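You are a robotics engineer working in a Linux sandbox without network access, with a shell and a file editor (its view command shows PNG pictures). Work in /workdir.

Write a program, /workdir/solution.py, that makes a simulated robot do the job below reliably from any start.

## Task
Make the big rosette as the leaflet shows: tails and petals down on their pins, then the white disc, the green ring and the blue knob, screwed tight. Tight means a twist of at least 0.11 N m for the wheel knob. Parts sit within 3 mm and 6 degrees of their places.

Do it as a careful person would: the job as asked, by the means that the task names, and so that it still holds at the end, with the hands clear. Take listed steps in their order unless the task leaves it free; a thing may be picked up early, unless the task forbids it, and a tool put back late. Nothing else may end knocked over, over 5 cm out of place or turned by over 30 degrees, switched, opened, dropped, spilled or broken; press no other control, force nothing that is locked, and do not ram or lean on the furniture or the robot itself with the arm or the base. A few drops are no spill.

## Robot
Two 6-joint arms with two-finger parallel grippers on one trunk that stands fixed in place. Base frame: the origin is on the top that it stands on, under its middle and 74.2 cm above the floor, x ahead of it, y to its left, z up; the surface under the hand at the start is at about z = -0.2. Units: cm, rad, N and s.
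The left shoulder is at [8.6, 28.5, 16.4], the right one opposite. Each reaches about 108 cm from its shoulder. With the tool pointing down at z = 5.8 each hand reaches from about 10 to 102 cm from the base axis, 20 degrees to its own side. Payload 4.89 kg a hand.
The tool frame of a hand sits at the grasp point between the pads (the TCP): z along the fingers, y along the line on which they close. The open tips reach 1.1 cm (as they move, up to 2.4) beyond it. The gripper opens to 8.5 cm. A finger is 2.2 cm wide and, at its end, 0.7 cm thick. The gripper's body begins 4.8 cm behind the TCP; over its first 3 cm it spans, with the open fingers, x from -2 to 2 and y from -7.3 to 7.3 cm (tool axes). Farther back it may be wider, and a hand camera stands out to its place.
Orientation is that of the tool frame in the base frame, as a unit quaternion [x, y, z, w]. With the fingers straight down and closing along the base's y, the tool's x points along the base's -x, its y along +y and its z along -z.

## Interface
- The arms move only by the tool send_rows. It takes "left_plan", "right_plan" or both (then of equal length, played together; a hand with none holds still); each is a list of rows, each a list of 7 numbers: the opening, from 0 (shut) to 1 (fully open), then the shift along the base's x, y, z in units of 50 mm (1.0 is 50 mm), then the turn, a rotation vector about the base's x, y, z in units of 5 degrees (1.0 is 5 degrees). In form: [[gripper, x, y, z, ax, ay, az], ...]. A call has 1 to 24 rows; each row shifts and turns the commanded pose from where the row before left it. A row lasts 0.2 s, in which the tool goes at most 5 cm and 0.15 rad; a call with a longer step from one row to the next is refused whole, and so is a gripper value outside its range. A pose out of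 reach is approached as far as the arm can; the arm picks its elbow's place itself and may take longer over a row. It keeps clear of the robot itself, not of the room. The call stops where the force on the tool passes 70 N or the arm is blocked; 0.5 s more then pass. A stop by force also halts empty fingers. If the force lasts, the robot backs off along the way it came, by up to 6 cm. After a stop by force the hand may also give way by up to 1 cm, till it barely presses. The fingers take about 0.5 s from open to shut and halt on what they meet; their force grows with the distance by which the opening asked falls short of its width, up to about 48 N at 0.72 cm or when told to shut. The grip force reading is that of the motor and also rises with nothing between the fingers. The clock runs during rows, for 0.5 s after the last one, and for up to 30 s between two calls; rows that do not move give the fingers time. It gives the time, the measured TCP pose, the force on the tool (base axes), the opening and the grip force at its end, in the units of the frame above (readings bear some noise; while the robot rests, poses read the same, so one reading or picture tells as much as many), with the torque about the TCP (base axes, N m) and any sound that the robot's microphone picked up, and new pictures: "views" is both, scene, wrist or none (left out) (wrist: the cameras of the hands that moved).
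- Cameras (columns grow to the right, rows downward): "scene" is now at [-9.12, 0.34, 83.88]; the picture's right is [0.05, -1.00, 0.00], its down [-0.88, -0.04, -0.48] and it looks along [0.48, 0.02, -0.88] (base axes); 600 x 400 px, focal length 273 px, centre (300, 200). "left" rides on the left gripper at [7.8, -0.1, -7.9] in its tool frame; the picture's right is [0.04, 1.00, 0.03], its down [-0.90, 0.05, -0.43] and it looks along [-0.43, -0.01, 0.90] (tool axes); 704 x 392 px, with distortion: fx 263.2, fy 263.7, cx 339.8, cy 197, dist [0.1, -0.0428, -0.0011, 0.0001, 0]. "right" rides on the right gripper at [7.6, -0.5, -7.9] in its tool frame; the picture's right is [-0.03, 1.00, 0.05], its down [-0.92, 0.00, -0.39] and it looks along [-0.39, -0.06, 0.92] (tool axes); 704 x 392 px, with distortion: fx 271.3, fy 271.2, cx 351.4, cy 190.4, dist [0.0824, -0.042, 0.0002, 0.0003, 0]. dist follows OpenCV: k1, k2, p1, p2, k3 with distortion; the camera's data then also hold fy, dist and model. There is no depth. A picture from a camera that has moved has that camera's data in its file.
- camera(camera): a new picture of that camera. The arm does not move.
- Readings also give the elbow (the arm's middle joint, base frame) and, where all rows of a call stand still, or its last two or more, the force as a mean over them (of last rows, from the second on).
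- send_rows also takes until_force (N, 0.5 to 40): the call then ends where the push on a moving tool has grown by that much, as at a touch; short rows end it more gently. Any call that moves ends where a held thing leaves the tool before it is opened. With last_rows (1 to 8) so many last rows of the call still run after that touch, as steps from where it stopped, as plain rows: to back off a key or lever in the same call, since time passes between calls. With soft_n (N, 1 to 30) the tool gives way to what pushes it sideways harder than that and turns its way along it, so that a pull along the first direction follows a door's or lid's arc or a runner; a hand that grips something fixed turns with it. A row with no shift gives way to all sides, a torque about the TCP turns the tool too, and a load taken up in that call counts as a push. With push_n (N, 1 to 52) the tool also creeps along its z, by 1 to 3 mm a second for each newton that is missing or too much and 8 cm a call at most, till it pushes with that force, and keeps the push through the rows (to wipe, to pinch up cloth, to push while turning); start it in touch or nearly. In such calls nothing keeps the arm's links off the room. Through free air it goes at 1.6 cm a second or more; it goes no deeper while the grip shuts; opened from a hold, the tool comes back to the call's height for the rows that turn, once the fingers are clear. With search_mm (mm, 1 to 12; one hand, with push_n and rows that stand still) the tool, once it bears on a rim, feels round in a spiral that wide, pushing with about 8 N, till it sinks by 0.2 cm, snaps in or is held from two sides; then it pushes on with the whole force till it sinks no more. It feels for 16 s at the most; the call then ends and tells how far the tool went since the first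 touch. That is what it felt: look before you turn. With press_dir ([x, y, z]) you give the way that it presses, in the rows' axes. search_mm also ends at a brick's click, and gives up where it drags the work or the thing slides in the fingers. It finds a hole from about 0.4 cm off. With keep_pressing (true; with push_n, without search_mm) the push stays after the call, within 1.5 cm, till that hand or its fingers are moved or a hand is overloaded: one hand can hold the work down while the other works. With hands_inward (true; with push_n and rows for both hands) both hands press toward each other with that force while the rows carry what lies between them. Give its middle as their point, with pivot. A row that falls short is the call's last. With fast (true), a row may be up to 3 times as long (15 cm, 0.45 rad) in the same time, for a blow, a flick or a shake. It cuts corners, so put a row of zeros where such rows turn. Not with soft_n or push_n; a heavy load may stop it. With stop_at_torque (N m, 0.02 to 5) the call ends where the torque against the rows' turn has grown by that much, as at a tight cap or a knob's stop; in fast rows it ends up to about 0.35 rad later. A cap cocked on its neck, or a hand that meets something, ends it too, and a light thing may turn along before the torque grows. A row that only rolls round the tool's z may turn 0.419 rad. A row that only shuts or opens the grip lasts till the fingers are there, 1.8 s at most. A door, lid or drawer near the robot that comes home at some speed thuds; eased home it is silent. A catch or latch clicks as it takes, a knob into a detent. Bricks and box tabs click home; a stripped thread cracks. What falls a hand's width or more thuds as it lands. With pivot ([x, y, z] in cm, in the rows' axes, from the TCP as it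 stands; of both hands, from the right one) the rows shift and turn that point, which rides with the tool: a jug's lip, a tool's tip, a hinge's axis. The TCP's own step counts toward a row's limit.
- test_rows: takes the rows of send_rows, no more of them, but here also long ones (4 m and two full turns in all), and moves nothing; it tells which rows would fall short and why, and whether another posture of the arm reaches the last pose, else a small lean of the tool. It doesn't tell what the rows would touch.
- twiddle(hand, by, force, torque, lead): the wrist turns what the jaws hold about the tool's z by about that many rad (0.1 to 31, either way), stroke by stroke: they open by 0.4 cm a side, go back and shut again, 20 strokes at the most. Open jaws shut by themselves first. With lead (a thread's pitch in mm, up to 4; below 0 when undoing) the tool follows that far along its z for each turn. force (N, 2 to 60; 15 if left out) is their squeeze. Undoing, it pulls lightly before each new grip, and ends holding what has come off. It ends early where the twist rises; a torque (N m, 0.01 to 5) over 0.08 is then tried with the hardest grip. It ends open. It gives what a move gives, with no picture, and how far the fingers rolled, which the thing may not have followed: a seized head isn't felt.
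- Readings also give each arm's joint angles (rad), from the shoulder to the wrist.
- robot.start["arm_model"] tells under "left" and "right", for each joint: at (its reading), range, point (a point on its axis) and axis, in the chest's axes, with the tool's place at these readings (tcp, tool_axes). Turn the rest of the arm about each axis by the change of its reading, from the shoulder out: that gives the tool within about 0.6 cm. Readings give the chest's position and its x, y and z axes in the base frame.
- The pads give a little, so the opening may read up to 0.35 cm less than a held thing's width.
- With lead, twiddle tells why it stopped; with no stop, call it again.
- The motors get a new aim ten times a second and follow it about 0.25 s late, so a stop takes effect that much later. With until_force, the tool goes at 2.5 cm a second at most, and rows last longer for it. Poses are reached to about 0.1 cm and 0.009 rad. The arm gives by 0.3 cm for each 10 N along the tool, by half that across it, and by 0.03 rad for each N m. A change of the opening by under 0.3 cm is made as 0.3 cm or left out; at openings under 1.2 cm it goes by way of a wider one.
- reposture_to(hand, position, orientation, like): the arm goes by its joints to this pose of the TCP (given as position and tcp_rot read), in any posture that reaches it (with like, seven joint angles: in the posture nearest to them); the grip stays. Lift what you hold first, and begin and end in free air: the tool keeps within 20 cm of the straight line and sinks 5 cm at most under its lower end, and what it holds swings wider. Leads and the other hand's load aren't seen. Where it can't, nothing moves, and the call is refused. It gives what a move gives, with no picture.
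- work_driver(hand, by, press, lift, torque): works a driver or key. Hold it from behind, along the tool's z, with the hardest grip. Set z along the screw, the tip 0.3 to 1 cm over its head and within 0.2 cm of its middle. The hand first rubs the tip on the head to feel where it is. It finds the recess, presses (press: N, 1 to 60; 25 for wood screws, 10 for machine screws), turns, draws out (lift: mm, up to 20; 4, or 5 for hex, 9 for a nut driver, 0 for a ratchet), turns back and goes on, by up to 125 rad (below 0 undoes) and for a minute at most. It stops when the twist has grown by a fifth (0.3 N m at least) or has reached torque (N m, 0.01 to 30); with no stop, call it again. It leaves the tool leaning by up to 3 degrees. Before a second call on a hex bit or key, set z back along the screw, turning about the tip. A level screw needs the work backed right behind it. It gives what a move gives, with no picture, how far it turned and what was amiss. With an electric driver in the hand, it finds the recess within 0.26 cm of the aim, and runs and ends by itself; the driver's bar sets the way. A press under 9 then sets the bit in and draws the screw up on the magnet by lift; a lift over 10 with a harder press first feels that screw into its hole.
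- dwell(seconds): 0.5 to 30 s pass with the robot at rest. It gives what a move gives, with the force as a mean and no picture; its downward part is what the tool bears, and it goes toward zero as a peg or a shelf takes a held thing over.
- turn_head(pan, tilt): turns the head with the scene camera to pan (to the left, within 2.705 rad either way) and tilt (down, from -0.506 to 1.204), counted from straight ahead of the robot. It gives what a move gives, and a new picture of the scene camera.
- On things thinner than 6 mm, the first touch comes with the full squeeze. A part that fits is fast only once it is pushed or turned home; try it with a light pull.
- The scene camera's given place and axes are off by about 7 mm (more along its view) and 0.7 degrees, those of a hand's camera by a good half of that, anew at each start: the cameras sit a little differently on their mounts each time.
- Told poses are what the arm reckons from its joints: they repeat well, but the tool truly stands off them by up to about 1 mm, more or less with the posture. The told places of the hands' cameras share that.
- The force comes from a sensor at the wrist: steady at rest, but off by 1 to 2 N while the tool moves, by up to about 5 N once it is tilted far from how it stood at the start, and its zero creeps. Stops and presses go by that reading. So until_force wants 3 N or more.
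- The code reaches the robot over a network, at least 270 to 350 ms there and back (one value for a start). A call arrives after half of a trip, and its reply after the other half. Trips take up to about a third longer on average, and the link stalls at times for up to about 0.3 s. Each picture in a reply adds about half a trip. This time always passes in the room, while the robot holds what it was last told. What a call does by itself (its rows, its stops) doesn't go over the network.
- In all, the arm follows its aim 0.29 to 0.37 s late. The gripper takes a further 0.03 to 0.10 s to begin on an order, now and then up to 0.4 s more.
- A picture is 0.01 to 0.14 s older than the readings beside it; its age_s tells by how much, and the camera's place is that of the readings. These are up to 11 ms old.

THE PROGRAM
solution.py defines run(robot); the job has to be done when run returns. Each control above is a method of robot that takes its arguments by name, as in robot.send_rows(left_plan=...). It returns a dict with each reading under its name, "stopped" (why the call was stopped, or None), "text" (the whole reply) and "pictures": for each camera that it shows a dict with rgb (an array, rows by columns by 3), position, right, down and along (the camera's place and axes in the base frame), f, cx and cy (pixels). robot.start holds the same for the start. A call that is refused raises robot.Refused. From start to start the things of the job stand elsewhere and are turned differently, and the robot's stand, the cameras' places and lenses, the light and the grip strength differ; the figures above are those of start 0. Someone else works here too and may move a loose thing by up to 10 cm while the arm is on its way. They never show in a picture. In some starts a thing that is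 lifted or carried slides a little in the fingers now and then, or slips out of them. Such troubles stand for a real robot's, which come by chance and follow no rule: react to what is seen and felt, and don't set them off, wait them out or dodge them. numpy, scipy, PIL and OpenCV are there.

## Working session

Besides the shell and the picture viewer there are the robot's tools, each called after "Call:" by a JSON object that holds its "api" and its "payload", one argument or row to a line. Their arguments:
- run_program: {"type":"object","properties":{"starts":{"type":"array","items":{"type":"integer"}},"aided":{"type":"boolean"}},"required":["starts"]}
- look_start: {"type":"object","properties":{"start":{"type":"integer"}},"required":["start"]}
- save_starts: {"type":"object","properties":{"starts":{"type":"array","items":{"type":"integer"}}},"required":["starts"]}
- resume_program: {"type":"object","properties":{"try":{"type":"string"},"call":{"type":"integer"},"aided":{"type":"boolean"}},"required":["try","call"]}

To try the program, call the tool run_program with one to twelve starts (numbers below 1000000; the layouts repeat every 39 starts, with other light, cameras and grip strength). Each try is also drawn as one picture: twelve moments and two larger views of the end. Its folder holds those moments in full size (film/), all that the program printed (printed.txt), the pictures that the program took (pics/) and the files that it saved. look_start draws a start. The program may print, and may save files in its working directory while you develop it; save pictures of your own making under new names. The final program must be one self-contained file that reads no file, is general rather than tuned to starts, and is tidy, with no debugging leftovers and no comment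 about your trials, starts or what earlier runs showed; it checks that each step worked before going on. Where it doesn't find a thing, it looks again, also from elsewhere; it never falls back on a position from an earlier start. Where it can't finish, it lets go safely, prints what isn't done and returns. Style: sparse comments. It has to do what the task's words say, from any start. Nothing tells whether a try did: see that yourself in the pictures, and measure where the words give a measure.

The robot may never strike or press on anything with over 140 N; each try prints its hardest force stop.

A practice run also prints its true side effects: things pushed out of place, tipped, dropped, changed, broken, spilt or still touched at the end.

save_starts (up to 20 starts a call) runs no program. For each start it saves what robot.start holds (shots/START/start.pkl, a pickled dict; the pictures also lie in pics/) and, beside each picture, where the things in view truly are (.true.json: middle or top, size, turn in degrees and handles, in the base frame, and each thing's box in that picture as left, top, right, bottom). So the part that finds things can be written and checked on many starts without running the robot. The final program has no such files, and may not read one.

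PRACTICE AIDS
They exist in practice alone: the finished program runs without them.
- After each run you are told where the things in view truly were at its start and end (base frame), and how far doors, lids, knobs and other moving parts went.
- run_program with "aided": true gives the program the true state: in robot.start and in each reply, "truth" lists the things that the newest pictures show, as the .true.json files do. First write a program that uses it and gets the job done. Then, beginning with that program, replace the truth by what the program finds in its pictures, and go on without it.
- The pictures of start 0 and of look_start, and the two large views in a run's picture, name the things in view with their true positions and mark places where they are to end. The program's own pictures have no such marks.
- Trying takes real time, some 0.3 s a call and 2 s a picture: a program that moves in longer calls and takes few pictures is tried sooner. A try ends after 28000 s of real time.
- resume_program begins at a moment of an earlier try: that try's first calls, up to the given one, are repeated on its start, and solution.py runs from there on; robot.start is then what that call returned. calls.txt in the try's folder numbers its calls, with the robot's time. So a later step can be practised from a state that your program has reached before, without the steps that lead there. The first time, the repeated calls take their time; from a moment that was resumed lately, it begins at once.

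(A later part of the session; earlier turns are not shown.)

```bash
cd /workdir/dev; ls; wc -l p*.py; cat build.sh; cat p3_job.py
```

```text
base0.py
base1.py
build.sh
cal_004_start0.pkl
cal_005_start14.pkl
cal_005_start19.pkl
cal_005_start3.pkl
cal_005_start5.pkl
cal_005_start8.pkl
cal_005_start9.pkl
dv.py
ed.py
exp_head.py
exp_torque.py
geo.py
lib.py
mont.py
p1_vision.py
p2_arm.py
p3_job.py
p4_collect.py
p4_drop.py
p9_trace.py
res.py
t1.py
t10.py
t11.py
t12.py
t2.py
t3.py
t4.py
t5.py
t6.py
t7.py
t8.py
t9.py
tr.sh
tt.py
tv.py
  472 p1_vision.py
  166 p2_arm.py
  587 p3_job.py
   17 p4_collect.py
   27 p4_drop.py
   78 p9_trace.py
 1347 total
#!/bin/bash
cd /workdir/dev
cat p1_vision.py p2_arm.py p3_job.py > lib.py
if [ "$1" = dev ]; then cat lib.py $2 p9_trace.py > ../solution.py; else cp lib.py ../solution.py; fi
python3 -m py_compile ../solution.py && wc -l ../solution.py; rm -rf ../__pycache__


Step = namedtuple("Step", "colour kind seat")

# grips: where on the part the finger tips may go (x, y, turn in degrees) and how wide it is there;
# height: of the finger tips over its underside; travel: from the top of the pins down to the seat;
# gap: how far over the seat it may be when it is let go; lean: how far the hand may lean there, in degrees.
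Handling = namedtuple("Handling", "grips height travel gap lean")
HANDLING = {"tail": Handling([(x, 0, 0, 2.38) for x in (1.2, 0.5, 2.2, 3.0, -1.4, -2.8, -4.2)], 0.15, 0.75, 0.35, 24),
            "petal": Handling([(0.7, 0, 0, 4.68), (0.1, -0.17, 30, 4.98), (0.1, 0.17, -30, 4.98), (0, 0, 90, 7.03)],
                              0.15, 0.75, 0.35, 24),
            "disc": Handling([(0, 0, 0, 2.98)], 0.8, 2.6, 0.35, 24),
            "ring": Handling([(0, 0, 0, 5.79)], 0.25, 1.0, 0.35, 18),
            "knob": Handling([(0, 0, 0, 3.79)], 0.4, 1.0, 1.15, 0)}
# tool: its pose in the part's frame; direct: whether the part can be seated from this grasp.
Grasp = namedtuple("Grasp", "tool width direct")
FINGER_GAP = 0.45
CARRY_HEIGHT = 6.3
EASY_REACH, CROSS_REACH = 39, 22
STROKE = 1.75
SNUG, TIGHT = 0.15, 0.22
TRIES = 16


def leaning(tips, width, lean):
    """The tool's pose with the finger tips at this place. A positive lean (degrees) raises the camera."""
    return tips @ shift(z=1.1 * abs(np.sin(lean * DEG))) @ turn(y=lean * DEG) @ overhead(0, 0, tip_reach(width))


def finger_prints(width):
    """Points under the two finger tips, in the tool frame, as they go round a thing of this width."""
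    return np.array([(x, side * (width / 2 + FINGER_GAP + y), tip_reach(width))
                     for x in (-1.1, -0.4, 0.4, 1.1) for y in (0.4, 0.8) for side in (-1, 1)])


class Job:
    def __init__(self, robot):
        self.robot = robot
        self.left, self.right = self.arms = Arm(robot, "left"), Arm(robot, "right")
        self.arm = self.left
        self.size = 0.96
        self.backing = shift(z=-0.5)
        self.leaflet = None
        self.survey = None
        self.steps, self.done = [], []
        self.held, self.grip = None, None
        self.left_at = {}
        self.failed_picks = []

    # What is known of the work

    @property
    def other(self):
        return self.right if self.arm is self.left else self.left

    @property
    def table(self):
        return self.backing[2, 3]

    def shape(self, kind):
        return moved(SHAPES[kind], np.eye(4), self.size)

    def width(self, kind):
        return HANDLING[kind].grips[0][3] * self.size

    def seat(self, step):
        seat = SEATS[step.kind][step.seat]
        return pose_of(self.size * seat[:3, 3], seat[:3, :3])

    def assembly(self):
        """The backing and what is on it. Seated parts have some play, so their edges count less."""
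        parts = [moved(SHAPES[step.kind], self.seat(step), self.size, 0.25) for step in self.done]
        return sum(parts, self.shape("backing"))

    def missing(self):
        return [step for step in self.steps if step not in self.done]

    def past_load(self, view):
        return view.hiding(solids(self.shape(self.held.kind), view.tool @ self.grip)) if self.held else view

    def is_in_use(self, step, pose):
        offsets = [inv(self.backing @ self.seat(other)) @ pose
                   for other in self.done if other.kind == step.kind and other != step]
        return any(norm(offset[:2, 3]) < 1 and abs(heading(offset)) < 12 * DEG for offset in offsets)

    def before_leaflet(self, points, margin):
        x, y, z = carry(inv(self.leaflet), points).T
        return np.all((z > margin) | (abs(x) > 21 + margin) | (y > 30.5 + margin))

    def allows(self, tool):
        return self.arm.reaches(tool) and self.before_leaflet(carry(tool, HAND), 0.5)

    def colour_match(self, view, step, pose):
        body = self.shape(step.kind)[0]
        return likeness(paint(view, carry(pose, lifted(body.points - 0.2 * body.normals, body.high))), step.colour)

    # Looking

    def use(self, arm):
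        """Makes this the working arm and swings the other one out of its way."""
        self.arm = arm
        if apart(self.other.pose, self.other.parking) > 2:
            self.other.go(self.other.raised(10), self.other.waypoint, self.other.parking)

    def lookouts(self, first, middle_first):
        for arm in sorted(self.arms, key=lambda arm: arm is not first):
            self.use(arm)
            places = [(33, 30, 32, 5), (33, 0, 32, 5)][::-1 if middle_first else 1]
            for x, y, z, pitch in places + [(33, 18, 26, 28), (35, 22, 30, -12), (33, 42, 26, 20)]:
                self.survey = arm.look(arm.raised(10), overhead(x, 6 + arm.outer * y, z, pitch))
                yield self.survey

    def look_over(self, pose, height):
        """A view with the camera nearly straight above the pose."""
        outward = pose[:2, 3] + (5, 0) - self.arm.base[:2]
        x, y = self.arm.base[:2] + outward * max(1, 27 / norm(outward))
        tool = overhead(x, y, height, np.clip(2 * (27 - norm(outward)), 0, 25))
        while not self.before_leaflet(carry(tool, HAND), 2):
            tool = shift(-1) @ tool
        return self.arm.look(self.arm.raised(10), tool)

    def read_leaflet(self, attempt):
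        self.use(self.left)
        view = self.arm.look(overhead(36 - attempt, (10, 20, 0)[attempt % 3], 30, -25))
        face, share = find_leaflet(view, self.table)
        colours = [paint(view, carry(face, points)) for points in DRAWN_TAILS]
        match_of = {order: [likeness(colour, name) for colour, name in zip(colours, order)]
                    for order in itertools.permutations(("orange", "white", "green"))}
        order = max(match_of, key=lambda order: sum(match_of[order]))
        if share < 0.6 or min(match_of[order]) < -0.15:
            raise Setback("the leaflet cannot be read")
        self.leaflet = face
        self.steps = [*(Step(order[seat], "tail", seat) for seat in (1, 0, 2)),
                      *(Step("orange", "petal", seat) for seat in (1, 2, 3, 4, 5, 0)),
                      Step("white", "disc", 0), Step("green", "ring", 0), Step("blue", "knob", 0)]

    def spot_backing(self, view):
        view, shape, y = self.past_load(view), self.assembly(), view.tool[1, 3]
        guesses = scan(view, shape, self.table, ((12, y - 30), (58, y + 30)), False, 4, 0.3)
        found = best_of(fit([view], shape, guess, LYING) for guess in guesses if self.before_leaflet(guess[:3, 3], 0))
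        return level(found.pose) if found.share > 0.55 else None

    def find_backing(self):
        for view in self.lookouts(self.arm, True):
            pose = self.spot_backing(view)
            if pose is not None:
                return pose
        raise Setback("the backing is not in sight")

    def track_backing(self, view):
        """Updates the backing's pose from a close view. If it has been moved, finds it anew and returns False."""
        found = fit_or_search([self.past_load(view)], self.assembly(), self.backing, (0.3, 0.3, 0.03, 0, 0, 0.03),
                              (0.4, 0.4, 0.03, 0, 0, 0.05))
        if found.share > 0.5:
            stayed = apart(found.pose, self.backing) < 0.5
            self.backing = found.pose
            return stayed
        pose = self.spot_backing(self.look_over(self.backing, 21))
        if pose is None and self.held:
            raise Setback("the backing has been moved")
        pose = self.find_backing() if pose is None else pose
        pose[2, 3] = self.table
        self.backing = fit([self.past_load(self.look_over(pose, 15))], self.assembly(), pose, ON_TABLE).pose
        return False

    def calibrate(self, arm, attempt):
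        """Measures the kit and this hand's camera mount by looking at the backing from all round."""
        self.use(arm)
        pose = self.find_backing()
        self.use(arm)
        centre = shift(*pose[:2, 3], self.table)
        roll = arm.posture(centre @ overhead(0, 0, 9))[1]
        tools = [centre @ turn(z=angle * DEG - roll) @ overhead(x, y, z + attempt // 2, pitch)
                 for angle, x, y, z, pitch in ((-110, 4, 0, 9, 0), (0, 2, -4, 9, 0), (0, 0, 0, 9, -20), (0, 5, 0, 9, 25),
                                               (0, 2, 4, 9, 0), (110, 4, 0, 9, 0), (110, 4, 0, 17, 0))]
        views = [arm.look(tool) for tool in tools if self.allows(tool) and arm.can_go(tool)]
        if len(views) < 4:
            raise Setback("there is no room to look at the backing")
        arm.mount_error[:] = 0
        found, size = calibrate(views, self.shape("backing"), pose, 0.03)
        if found.share < 0.6:
            arm.mount_error[:] = 0
            raise Setback("the views of the backing do not agree")
        self.backing, self.size = found.pose, self.size * size

    def locate(self, views, kind, guess):
        return fit_or_search(views, self.shape(kind), guess, LYING, TILTED, floor=self.table - 0.7)

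    def sightings(self, view, step, area, heights, spread):
        """Where in the area the view may show such a loose part, the likeliest first."""
        shape, scored = self.shape(step.kind), []
        for height in heights:
            for guess in scan(view, shape, self.table + height, area, step.kind in ROUND, 40 // len(heights)):
                if self.before_leaflet(guess[:3, 3], 0):
                    pose, share = fit([view], shape, guess, spread, (3, 2, 2))
                    colour = self.colour_match(view, step, pose)
                    if share > 0.45 and colour > -0.12 and not self.is_in_use(step, pose):
                        scored.append((share + min(colour, 0.2), pose))
        poses = [pose for _, pose in sorted(scored, key=lambda entry: -entry[0])]
        return [pose for i, pose in enumerate(poses) if all(apart(pose, other) > 1 for other in poses[:i])][:3]

    def guesses(self, step):
        """Searches where the part left the fingers, if it did, and then the whole table."""
        last = self.left_at.get(step)
        for aside in () if last is None else (0, 6):
            view = self.look_over(shift(y=aside) @ last, 19)
            sightings = self.sightings(view, step, (last[:2, 3] - 7, last[:2, 3] + 7), (0.3, 1.3, 2.3, 3.3), TILTED)
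            yield from sorted(sightings, key=lambda pose: apart(pose, last) > 4)
        for view in self.lookouts(self.right if step.kind == "petal" else self.left, last is not None):
            y = view.tool[1, 3]
            yield from self.sightings(view, step, ((5, y - 32), (66, y + 32)), [0.9], LYING)

    def find(self, step):
        for guess in self.guesses(step):
            if self.arm.outer * guess[1, 3] > -CROSS_REACH:
                view = self.look_over(guess, 14)
                pose, share = self.locate([view], step.kind, guess)
                if share > 0.72 and self.colour_match(view, step, pose) > 0:
                    if apart(pose, self.backing) < 13:
                        self.track_backing(view.hiding(solids(self.shape(step.kind), pose)))
                    if not self.is_in_use(step, pose):
                        return pose, view
        raise Setback(f"the {step.colour} {step.kind} is not in sight")

    def is_seated(self, step, view):
        seat, gap = self.backing @ self.seat(step), HANDLING[step.kind].gap
        spread, most_tilt = (LYING, 10 * DEG) if step.kind == "knob" else (SEATED, 5 * DEG)
        pose, share = fit_or_search([view], self.shape(step.kind), seat, spread, TILTED)
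        offset = inv(seat) @ pose
        return (share > 0.55 and norm(offset[:2, 3]) < 0.35 and -0.35 < offset[2, 3] < gap and tilt(offset) < most_tilt
                and (step.kind in ROUND or abs(heading(offset)) < 6 * DEG))

    def inspect(self, loose):
        """Takes tails and petals that have come off their pins off the list of what is done."""
        for kind, middle in ("tail", 11), ("petal", 0):
            steps, shape = [step for step in self.done if step.kind == kind], self.shape(kind)
            if not steps:
                continue
            view = self.look_over(self.backing @ shift(middle), 17).hiding(loose)
            if not self.track_backing(view):
                raise Setback("the backing has been moved")
            over = [prism for prism in self.assembly() if prism.low > self.seat(steps[0])[2, 3] + 0.5]
            view = view.hiding(solids(over, self.backing))
            for step in steps:
                seat = self.backing @ self.seat(step)
                if len(outline(view, shape, seat)[0]) >= 25 and fit([view], shape, seat, SEATED, (4, 2, 2)).share < 0.5:
                    _log("INSPECT", step)
                    self.done.remove(step)
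                    self.left_at[step] = seat

    # Handling

    def way_to_room(self, view):
        """How the backing has to be shifted for the finished rosette to clear the things around it."""
        view = view.hiding(solids(self.shape("backing"), self.backing))
        clutter = Clutter(view, self.backing[:2, 3], 27, self.table + 1.2, 0.024, 4)
        parts = [moved(SHAPES[step.kind], self.backing @ self.seat(step), self.size)[0] for step in self.steps]
        edge = np.vstack([np.r_[part.points, part.corners] for part in parts])
        needed = np.where(norm(edge - self.backing[:2, 3], axis=1) > 10, 0.9, 0.3)
        ways = np.mgrid[-8:8.1:0.5, -8:8.1:0.5].reshape(2, -1).T
        spare = (clutter.clearance(edge + ways[:, None], 10) - needed).min(1)
        if spare[len(ways) // 2] >= 0 or spare.max() < 0:
            return np.zeros(2)
        return ways[np.argmax(np.minimum(spare, 0.7) - 0.15 * norm(ways, axis=1) - 2 * (spare < 0))]

    def make_room(self, attempt):
        """Slides the backing by its stud where that is needed."""
        arm = self.arm
        for _ in range(4):
            arm.opening = 1.0
            x, y, _ = carry(self.backing, (4, 0, 0))
            view = arm.look(arm.raised(10), overhead(np.clip(x, 26, 38), y, 30, 5))
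            if not self.track_backing(view):
                continue
            way = self.way_to_room(view)
            if not way.any():
                return
            arm.opening = 2.5 / FULL_OPENING
            if self.track_backing(arm.look(overhead(*self.backing[:2, 3], self.table + 9.5))):
< truncated lines 333-356 >
...rn(z=self.arm.outer * np.pi / 2 - heading(seat @ inv(grip)))
        return seat @ inv(grip)

    def clutter_around(self, step, pose, view):
        return Clutter(view.hiding(solids(self.shape(step.kind), pose)), pose[:2, 3], 10, pose[2, 3] + 0.7)

    def choose_grasp(self, step, pose, view):
        clutter = self.clutter_around(step, pose, view)
        rims = carry(self.backing, np.vstack([lifted(prism.points, prism.high) for prism in self.assembly()]))
        choices = []
        for cost, grasp in self.grasps(step.kind):
            pick = pose @ grasp.tool
            if self.allows(pick):
                tips = carry(pick, finger_prints(grasp.width))
                cost += 0.1 * abs(self.arm.posture(pick)[1])
                cost += 20 * np.exp(-clutter.clearance(tips, 10) / 0.4).mean()
                cost += 9 * np.any((cdist(tips[:, :2], rims[:, :2]) < 0.55) & (rims[:, 2] > tips[:, 2:] + 0.25))
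                cost += 9 * sum(cdist(tips, failed).min(1).max() < 0.7 for failed in self.failed_picks)
                choices.append((cost + 7, grasp._replace(direct=False)))
                if grasp.direct and self.allows(self.seating_pose(step, inv(grasp.tool))):
                    choices.append((cost, grasp))
        out_of_reach = []
        for _, grasp in sorted(choices, key=lambda choice: choice[0])[:150]:
            pick, seated = pose @ grasp.tool, self.seating_pose(step, inv(grasp.tool))
            if any(grasp.tool is tool for tool in out_of_reach):
                continue
            if not self.arm.can_go(pick @ shift(z=-8), pick):
                out_of_reach.append(grasp.tool)
            elif not grasp.direct or self.arm.can_go(shift(z=5) @ seated, seated):
                return grasp
        raise Setback(f"the {step.kind} is out of reach")

    def carrying_pose(self):
        lowest = solid(self.shape(self.held.kind)[0], self.arm.pose @ self.grip)[:, 2].min()
        return self.arm.raised(self.arm.pose[2, 3] + self.table + CARRY_HEIGHT - lowest)

    def check_grip(self, view):
        """Measures how the part sits in the fingers."""
        kind = self.held.kind
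        if self.arm.width < 0.5:
            raise Setback(f"the {kind} has slipped out")
        found = fit_or_search([view], self.shape(kind), view.tool @ self.grip, (0.3, 0.1, 0.05, 0.006, 0.012, 0.05),
                              (0.5, 0.1, 0.3, 0.04, 0.15, 0.08))
        if found.share < 0.45:
            raise Setback(f"the {kind} sits badly in the fingers")
        self.grip = inv(view.tool) @ found.pose

    def pick(self, step, pose, view, grasp):
        arm, planned = self.arm, pose @ grasp.tool
        arm.opening = (grasp.width + 2 * FINGER_GAP) / FULL_OPENING
        arm.go(planned @ shift(z=-8))
        seen, share = self.locate([view, arm.look(planned @ shift(z=-3.5), pace=SLOW)], step.kind, pose)
        if share < 0.55:
            raise Setback(f"the {step.kind} has been moved")
        if step.kind in ROUND:
            seen = seen @ turn(z=heading(pose) - heading(seen))
        goal = seen @ grasp.tool
        if not arm.can_go(goal):
            goal = shift(*(seen - pose)[:3, 3]) @ planned
        self.failed_picks.append(carry(goal, finger_prints(grasp.width)))
        arm.take(goal, grasp.width)
        self.held, self.grip, self.failed_picks = step, inv(arm.pose) @ seen, []
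        self.done = [other for other in self.done if other != step]
        self.check_grip(arm.look(shift(z=1) @ arm.pose, self.carrying_pose(), pace=SLOW))

    def drag_clear(self, step, pose, view, grasp):
        """Draws the part into the open, with the shut fingers bearing on its top."""
        arm, shape = self.arm, self.shape(step.kind)
        rim = carry(pose, lifted(np.vstack([shape[0].points + out * shape[0].normals for out in (0, 0.7, 1.4)]), 0))
        ways = lifted(disk(2.5, 0, 0, 24).points, 0)
        clutter = self.clutter_around(step, pose, view)
        cost = sum(np.exp(-clutter.clearance(rim + share * ways[:, None], 10) / 0.4).mean(1) for share in (0.5, 1))
        cost += 0.01 * abs(norm(pose[:2, 3] + ways[:, :2] - arm.base[:2], axis=1) - EASY_REACH)
        way = ways[np.argmin(cost)]
        above = pose @ pose_of((0, 0, shape[-1].high + 1.5), grasp.tool[:3, :3]) @ shift(z=-tip_reach(0))
        arm.opening = 0.0
        arm.go(above @ shift(z=-6))
        arm.go(above, pace=SLOW)
        self.left_at[step], self.failed_picks = shift(*way) @ pose, []
        if arm.feel((0, 0, -2.8), 4, 0.2):
            arm.send([np.zeros(6)] * 3 + [np.r_[way, 0, 0, 0] / 12] * 12, push_n=4, press_dir=[0, 0, -1])
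        arm.go(arm.raised(9), pace=2)

    def let_go(self):
        self.arm.grip(max(self.arm.width + 0.7, 2))
        if self.held:
            self.left_at[self.held] = self.arm.pose @ self.grip
            self.held = None
        return self.arm.look(self.arm.pose @ shift(z=-4), pace=SLOW)

    def set_down(self):
        """Lays the held part on a free spot from which it can be taken with an upright hand."""
        arm, body = self.arm, self.shape(self.held.kind)[0]
        clutter = Clutter(self.survey, self.survey.tool[:2, 3], 30, self.table + 0.7)
        spots = lifted(np.mgrid[18:52:1.5, -36:56:1.5].reshape(2, -1).T, self.table + 2.2)
        spots = spots[abs(norm(spots[:, :2] - arm.base[:2], axis=1) - EASY_REACH) < 11]
        needs = np.r_[lifted(np.r_[body.points, body.points / 2], 0), carry(inv(self.grip), finger_prints(arm.width))]
        choices = []
        for angle in range(0, 360, 30):
            room = clutter.clearance(spots[:, None] + carry(turn(z=angle * DEG), needs), 0).min(1)
            for spot, free in zip(spots[room > 0.2], room[room > 0.2]):
                tool = shift(*spot) @ turn(z=angle * DEG) @ inv(self.grip)
                if self.allows(shift(z=-2.2) @ tool):
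                    twist = abs(arm.posture(tool)[1] - arm.posture(arm.pose)[1])
                    choices.append((apart(tool, arm.pose) + apart(tool, self.backing) + twist - 15 * min(free, 2), tool))
        for _, tool in sorted(choices, key=lambda choice: choice[0])[:200:10]:
            if arm.can_go(shift(z=CARRY_HEIGHT - 2.2) @ tool, shift(z=-2.2) @ tool):
                arm.go(shift(z=CARRY_HEIGHT - 2.2) @ tool, tool, pace=2.5)
                break
        arm.feel((0, 0, self.table - 0.4 - (arm.pose @ self.grip)[2, 3]), 4, 0.15)
        self.let_go()

    def line_up(self, step):
        """Brings the part over its seat, looking at both, and returns the tool's pose for seating it."""
        arm, height = self.arm, HANDLING[step.kind].travel * self.size
        for _ in range(4):
            goal = self.seating_pose(step, self.grip)
            rise = self.table + CARRY_HEIGHT - (goal @ self.grip)[2, 3]
            # Unless the camera is over the holes, the hand has to stand aside to see enough of the backing.
            aside = 6.5 if step.kind in ROUND else 11 * (self.grip[0, 0] > 0)
            view = arm.look(self.carrying_pose(), shift(*-aside * goal[:2, 0], rise) @ goal, pace=2.5)
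            self.check_grip(view)
            if not self.track_backing(view):
                continue
            if not aside:
                view = arm.look(shift(z=height + 0.5) @ self.seating_pose(step, self.grip), pace=SLOW)
                self.check_grip(view)
                if not self.track_backing(view):
                    continue
            goal = self.seating_pose(step, self.grip)
            if step.kind == "ring":
                disc = self.backing @ self.seat(self.steps[-3])
                seen = fit([self.past_load(view)], self.shape("disc"), disc, (0.3, 0.3, 0.03, 0, 0, 0)).pose
                goal = shift(*(seen - disc)[:2, 3]) @ goal
            return goal
        raise Setback("the backing does not stay put")

    def lower_onto_seat(self, step):
        arm, holes = self.arm, self.size * lifted(HOLES[step.kind], 0)
        for x, y in (0, 0), (0, 0), (0.1, 0), (-0.1, 0), (0, 0.1), (0, -0.1):
            goal = self.line_up(step) @ shift(x, y)
            above = shift(z=HANDLING[step.kind].travel * self.size + 0.4) @ goal
            arm.go(shift(z=arm.pose[2, 3] - above[2, 3]) @ above, above, pace=SLOW)
            arm.settle(above, carry(self.grip, holes))
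            arm.feel((0, 0, goal[2, 3] - 0.4 - arm.pose[2, 3]), 7, 0.1)
            self.check_grip(arm.look())
            gap = carry(inv(self.backing @ self.seat(step)) @ arm.pose @ self.grip, holes)[:, 2].max()
            _log("GAP", step, round(gap, 2))
            if gap < HANDLING[step.kind].gap:
                return
            arm.go(above, pace=0.3)
        raise Setback(f"the {step.kind} does not go down")

    def put_on(self, step):
        self.lower_onto_seat(step)
        if step.kind == "knob":
            self.arm.twist((self.arm.pose @ self.grip)[:3, 3], 1.2, SNUG)
        if not self.is_seated(step, self.let_go()):
            raise Setback(f"the {step.kind} is not on its seat")

    def add_part(self, attempt):
        """Seats the first part that is missing. The last four cover the others, so they may have to come off for it."""
        step = max([self.missing()[0], *set(self.steps[-4:]) & set(self.done)], key=self.steps.index)
        if attempt % 6 == 5 and step in self.left_at and abs(self.left_at[step][1, 3]) < CROSS_REACH:
            self.use(self.other)
        pose, view = self.find(step)
        if step in self.left_at or step.kind == "disc":
            self.inspect(solids(self.shape(step.kind), pose))
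        if step in self.done or apart(pose, self.backing @ self.seat(step)) > 1 or not self.is_seated(step, view):
            grasp = self.choose_grasp(step, pose, view)
            failures = sum(norm(prints.mean(0) - pose[:3, 3]) < 5 for prints in self.failed_picks)
            if failures >= 3 and pose[2, 3] < self.table + 1.2:
                self.drag_clear(step, pose, view, grasp)
                raise Setback(f"the {step.kind} is hemmed in")
            self.pick(step, pose, view, grasp)
            hid_petals = step.kind == "disc" and apart(pose, self.backing) < 12
            if not grasp.direct or step != self.missing()[0] or hid_petals:
                raise Setback(f"the {step.kind} has to be laid aside first")
            self.put_on(step)
        self.done.append(step)

    def screw_down(self, tool):
        """Turns the knob stroke by stroke: briskly till it is snug, then slowly till it is tight."""
        arm, snug = self.arm, False
        for _ in range(40):
            arm.grip(self.width("knob") + 2 * FINGER_GAP)
            arm.go(tool @ turn(z=-STROKE / 2))
            idle = arm.moment[2]
            arm.grip(0)
            if abs(arm.width - self.width("knob")) > 0.4 or abs(idle) > 0.1:
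                break
            if snug and arm.wring(idle + TIGHT):
                return
            snug = not snug and arm.twist(tool[:3, 3], STROKE, SNUG)
        raise Setback("the knob does not get tight")

    def tightening_poses(self):
        """The working hand on the knob, and the other one on a petal on its own side, leaning away."""
        knob = self.backing @ self.seat(self.steps[-1]) @ shift(z=HANDLING["knob"].height)
        petals = [self.backing @ self.seat(step) for step in self.steps if step.kind == "petal"]
        for petal in sorted(petals, key=lambda petal: self.arm.outer * petal[1, 3])[:3]:
            on_knob = leaning(pose_of(knob[:3, 3], petal[:3, :3]), self.width("knob"), 0)
            on_petal = leaning(petal @ shift(self.size) @ turn(z=np.pi), self.width("petal"), -36)
            if (all(self.allows(on_knob @ turn(z=end * STROKE / 2)) for end in (-1, 1))
                    and self.before_leaflet(carry(on_petal @ shift(z=-10), HAND), 1)
                    and self.other.can_go(self.other.waypoint, on_petal @ shift(z=-10), on_petal)):
                return on_knob, on_petal
        raise Setback("the rosette cannot be held still")

    def tighten(self, attempt):
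        self.use(self.arms[attempt // 2 % 2])
        arm, holder = self.arm, self.other
        arm.opening = (self.width("knob") + 2 * FINGER_GAP) / FULL_OPENING
        holder.opening = (self.width("petal") + 2 * FINGER_GAP) / FULL_OPENING
        if not self.track_backing(arm.look(arm.raised(10), shift(z=5) @ self.tightening_poses()[0])):
            raise Setback("the backing has been moved")
        on_knob, on_petal = self.tightening_poses()
        arm.take(on_knob, self.width("knob"))
        try:
            holder.go(holder.waypoint, on_petal @ shift(z=-8))
            holder.take(on_petal, self.width("petal") - 0.1)
            self.screw_down(on_knob)
        finally:
            arm.grip(self.width("knob") + 2 * FINGER_GAP)
            holder.grip(self.width("petal") + 2 * FINGER_GAP)
            holder.go(holder.raised(11), pace=2)
        seat = self.backing @ self.seat(self.steps[-1])
        pose, share = self.locate([self.let_go()], "knob", seat)
        _log("KNOB", round(share, 2), (pose - seat)[:3, 3].round(2))
        if share < 0.55 or pose[2, 3] > seat[2, 3] + 0.3:
            raise Setback("the knob sticks before it is down")

    # The course of the job

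    def free_hand(self):
        """Leaves the working hand empty and above the work."""
        arm = self.arm
        if self.held:
            arm.go(self.carrying_pose(), pace=SLOW)
            if arm.width > 0.5:
                self.set_down()
        if arm.opening == 0:
            self.let_go()
        arm.go(arm.raised(9), pace=2)

    def persist(self, action, *arguments):
        for attempt in range(TRIES):
            try:
                if attempt:
                    self.free_hand()
                return action(*arguments, attempt)
            except (Setback, self.robot.Refused):
                if attempt == TRIES - 1:
                    raise

    def run(self):
        for arm in self.arms:
            arm.go(shift(min(0, 36 - arm.pose[0, 3]), 0, 1) @ arm.pose)
        self.persist(self.read_leaflet)
        self.persist(self.calibrate, self.right)
        self.persist(self.calibrate, self.left)
        self.persist(self.make_room)
        for _ in range(3 * len(self.steps)):
            self.persist(self.add_part)
            if not self.missing():
                return self.persist(self.tighten)
        raise Setback("parts keep coming off")

    def withdraw(self, attempt):
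        self.free_hand()
        for arm in self.arms:
            arm.go(arm.raised(16), pace=2)


def run(robot):
    job = Job(robot)
    try:
        job.run()
    except (Setback, robot.Refused) as setback:
        left = [f"{step.colour} {step.kind}" for step in job.missing()] if job.steps else ["all parts"]
        print(f"Not done: {', '.join(left + ['tightening the knob'])}. Reason: {setback}.")
    try:
        job.persist(job.withdraw)
    except (Setback, robot.Refused) as setback:
        print(f"The hands are not clear: {setback}.")
```

```bash
cd /workdir/dev; sed -n 268,305p p3_job.py; cat p2_arm.py
```

```text
        arm = self.arm
        for _ in range(4):
            arm.opening = 1.0
            x, y, _ = carry(self.backing, (4, 0, 0))
            view = arm.look(arm.raised(10), overhead(np.clip(x, 26, 38), y, 30, 5))
            if not self.track_backing(view):
                continue
            way = self.way_to_room(view)
            if not way.any():
                return
            arm.opening = 2.5 / FULL_OPENING
            if self.track_backing(arm.look(overhead(*self.backing[:2, 3], self.table + 9.5))):
                arm.go(overhead(*self.backing[:2, 3], self.table + 7.8))
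                if arm.feel((0, 0, -2.3), 5, 0.2):
                    raise Setback("the stud cannot be taken")
                arm.grip(0)
                start = arm.pose
                arm.feel((*way, 0.1), 12, 0.25)
                self.backing = shift(*(arm.pose - start)[:2, 3]) @ self.backing
                self.track_backing(self.let_go())

    def grasps(self, kind):
        """All grasps with their costs. The best are upright, with the camera over the holes."""
        handling = HANDLING[kind]
        turns = [(0, angle) for angle in range(0, 360, 10)] if kind in ROUND else [(0, 0), (3, 180)]
        for rank, (x, y, angle, width) in enumerate(np.array(handling.grips) * [self.size, self.size, 1, self.size]):
            for (cost, turned), lean in itertools.product(turns, range(-30, 49, 6)):
                tool = leaning(shift(x, y, handling.height) @ turn(z=(angle + turned) * DEG), width, lean)
                direct = x >= 0 and angle == 0 and abs(lean) <= handling.lean
                yield cost + 0.5 * rank + (lean / 12) ** 2, Grasp(tool, width, direct)

    def seating_pose(self, step, grip):
        """The tool's pose with the part on its seat. For round parts, the camera is on the arm's own side."""
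        seat = self.backing @ self.seat(step)
        if step.kind in ROUND:
            seat = seat @ turn(z=self.arm.outer * np.pi / 2 - heading(seat @ inv(grip)))
        return seat @ inv(grip)



FULL_OPENING = 8.5
SLOW = 1.5
ROW_UNITS = np.array([5.0] * 3 + [5 * DEG] * 3)
FINEST_STEP = np.array([0.1] * 3 + [0.5 * DEG] * 3)
# Corners of the finger tips, the gripper's body, the camera and the wrist, in the tool frame.
HAND = np.array([(x, side * y, z) for xs, y, z in (((-1.1, 1.1), 4, 2.4), ((-2, 2), 6.5, -4.8), ((10.5,), 3, -7),
                                                  ((-5, 5), 5, -14), ((-6, 6), 6, -24))
                 for x in xs for side in (-1, 1)])


def overhead(x, y, z, pitch=0):
    return shift(x, y, z) @ turn(y=(180 + pitch) * DEG)


class Setback(Exception):
    """A step did not work out."""


class Arm:
    def __init__(self, robot, side):
        self.robot, self.side = robot, side
        model = robot.start["arm_model"][side]
        joints = np.array(model["point"])
        self.base = joints[0] + robot.start["chest position"]
        self.offset = (joints[5] - joints[0]) @ model["axis"][1]
        self.outer = np.sign(self.base[1])
        self.waypoint, self.parking = overhead(38, 35 * self.outer, 21), overhead(44, 54 * self.outer, 19)
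        self.opening = 1.0
        self.note(robot.start)
        self.mount = inv(self.pose) @ told_pose(robot.start["pictures"][side])
        self.mount_error = np.zeros(6)

    def note(self, reply):
        position, rotation, self.width, self.moment = (reply[f"{self.side}_{name}"]
                                                       for name in ("position", "tcp_rot", "grip_width", "moment"))
        self.pose = pose_of(position, Rotation.from_quat(rotation).as_matrix())
        return reply

    def posture(self, pose):
        """The distance from shoulder to wrist and the roll of the last joint at this pose of the tool."""
        wrist = carry(pose, (0, 0, -24.2)) - self.base
        swing = np.arctan2(wrist[1], wrist[0]) - np.arcsin(np.clip(self.offset / norm(wrist[:2]), -1, 1))
        across = np.array([-np.sin(swing), np.cos(swing), 0])
        inward = np.cross(across, pose[:3, 2])
        inward /= norm(inward)
        return norm(wrist + 10 * inward - self.offset * across), np.arctan2(inward @ pose[:3, 1], inward @ pose[:3, 0])

    def reaches(self, pose):
        span, roll = self.posture(pose)
        return 15.7 < span < 79 and abs(roll) < 2.94

    def between(self, start, end, share):
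        """A pose on the way that bends round the arm's base and never rolls through the wrist's end stop."""
        position, along = ((1 - share) * start + share * end)[:3, [3, 2]].T
        length, angle = norm(step_between(start, end).reshape(2, 3), axis=1)
        bulge = 2 * max(0, length + 15 * angle - 9)
        least = min(27, *(norm(pose[:2, 3] - self.base[:2]) + bulge * gone for pose, gone in ((start, share), (end, 1 - share))))
        outward = position[:2] - self.base[:2]
        position[:2] = self.base[:2] + outward * max(1, least / norm(outward))
        along = along / norm(along)
        across = np.cross([1, 0, 0], along) / norm(along[1:])
        pose = pose_of(position, np.c_[np.cross(across, along), across, along])
        roll = (1 - share) * self.posture(start)[1] + share * self.posture(end)[1]
        return pose @ turn(z=self.posture(pose)[1] - roll)

    def steps(self, poses, pace):
        steps = []
        for start, end in zip([self.pose, *poses], poses):
            for count in itertools.count(1):
                way = [self.between(start, end, share) for share in np.linspace(0, 1, count + 1)]
                leg = np.array([step_between(a, b) for a, b in zip(way, way[1:])])
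                if norm(leg[:, :3], axis=1).max() <= pace and norm(leg[:, 3:], axis=1).max() <= 0.145:
                    break
            steps += [*leg, np.zeros(6)]
        return steps

    def plan(self, steps):
        return {self.side + "_plan": [[self.opening, *(step / ROW_UNITS).tolist()] for step in steps]}

    def can_go(self, *poses):
        steps = np.array(self.steps(poses, 4))
        merged = [group.sum(0) for group in np.array_split(steps, min(len(steps), 24))]
        return not any("short" in key for key in self.robot.test_rows(**self.plan(merged)))

    def send(self, steps, views="none", **options):
        for first in range(0, len(steps), 24):
            reply = self.note(self.robot.send_rows(**self.plan(steps[first:first + 24]), **options,
                                                   views=views if first + 24 >= len(steps) else "none"))
            if reply["stopped"]:
                break
        return reply

    def go(self, *poses, pace=3.5, views="none"):
        """pace is in cm for each row. Slow moves are those near things: a touch ends them."""
        for way in poses, poses[-1:]:
            reply = self.send(self.steps(way, pace), views, **({"until_force": 10} if pace <= SLOW else {}))
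            distance, angle = norm(step_between(self.pose, poses[-1]).reshape(2, 3), axis=1)
            if reply["stopped"]:
                break
            if distance < 1 and angle < 0.1:
                return reply
        raise Setback(f"the {self.side} arm is held up")

    def look(self, *poses, pace=3.5):
        reply = self.go(*poses, pace=pace, views="wrist") if poses else self.robot.camera(camera=self.side)
        return View(reply["pictures"][self.side], self.mount, self.mount_error, self.width)

    def settle(self, goal, points):
        """The arm moves in whole steps: takes those that bring the points (tool frame) right over their goal."""
        def miss(step):
            return (carry(goal, points) - carry(stepped(self.pose, step * FINEST_STEP), points))[:, :2]

        def cost(step):
            return norm(miss(step), axis=1).max() + 0.008 * norm(step[3:] - wanted) ** 2 + 0.02 * step.any()

        for _ in range(3):
            wanted = (step_between(self.pose, goal) / FINEST_STEP)[3:]
            choices = [np.r_[0, 0, 0, np.rint(wanted) + trim] for trim in itertools.product((0, -1, 1), repeat=3)]
            for step in choices:
                step[:2] = np.rint(miss(step).mean(0) / FINEST_STEP[:2])
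            step = min([np.zeros(6), *choices], key=cost)
            if not step.any():
                return
            self.send([step * FINEST_STEP, np.zeros(6)])

    def feel(self, way, force, pace):
        """Goes this way slowly, and tells whether a touch ended it."""
        count = int(norm(way) / pace) + 1
        return bool(self.send([np.r_[way, 0, 0, 0] / count] * count, until_force=force)["stopped"])

    def twist(self, centre, angle, torque):
        """Turns clockwise about the vertical through the centre, bearing down a little. Tells whether it stuck."""
        count = int(angle / 0.09) + 1
        return bool(self.send([np.array([0, 0, -0.1, 0, 0, -angle]) / count] * count, stop_at_torque=torque,
                              pivot=(centre - self.pose[:3, 3]).tolist())["stopped"])

    def wring(self, torque):
        """Turns clockwise bit by bit till the hand rests against this torque. The reading chatters, so many count."""
        readings = []
        for _ in range(14):
            self.send([np.array([0, 0, 0, 0, 0, -2 * DEG])] * 3 + [np.zeros(6)] * 2)
            readings += [self.robot.dwell(seconds=0.5)[self.side + "_moment"][2] for _ in range(6)]
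            if sum(readings[-12:]) / 12 >= torque:
                return True
        return False

    def grip(self, width):
        self.opening = float(np.clip(width / FULL_OPENING, 0, 1))
        self.send([np.zeros(6)] * 3)

    def take(self, goal, width):
        """Feels its way to the goal, and grips what is expected to have this width."""
        self.go(goal @ shift(z=-1.8), pace=SLOW)
        self.settle(goal @ shift(z=-1.8), [(0, 0, 2)])
        self.feel(goal[:3, 3] - self.pose[:3, 3], 4, 0.2)
        if self.pose[2, 3] > goal[2, 3] + 0.3:
            raise Setback("something is in the way of the fingers")
        self.grip(0)
        if abs(self.width - width) > 0.4:
            raise Setback("the fingers have missed")

    def raised(self, height):
        """The pose drawn back along the fingers to this height."""
        return self.pose @ shift(z=max(0, height - self.pose[2, 3]) / self.pose[2, 2])
```

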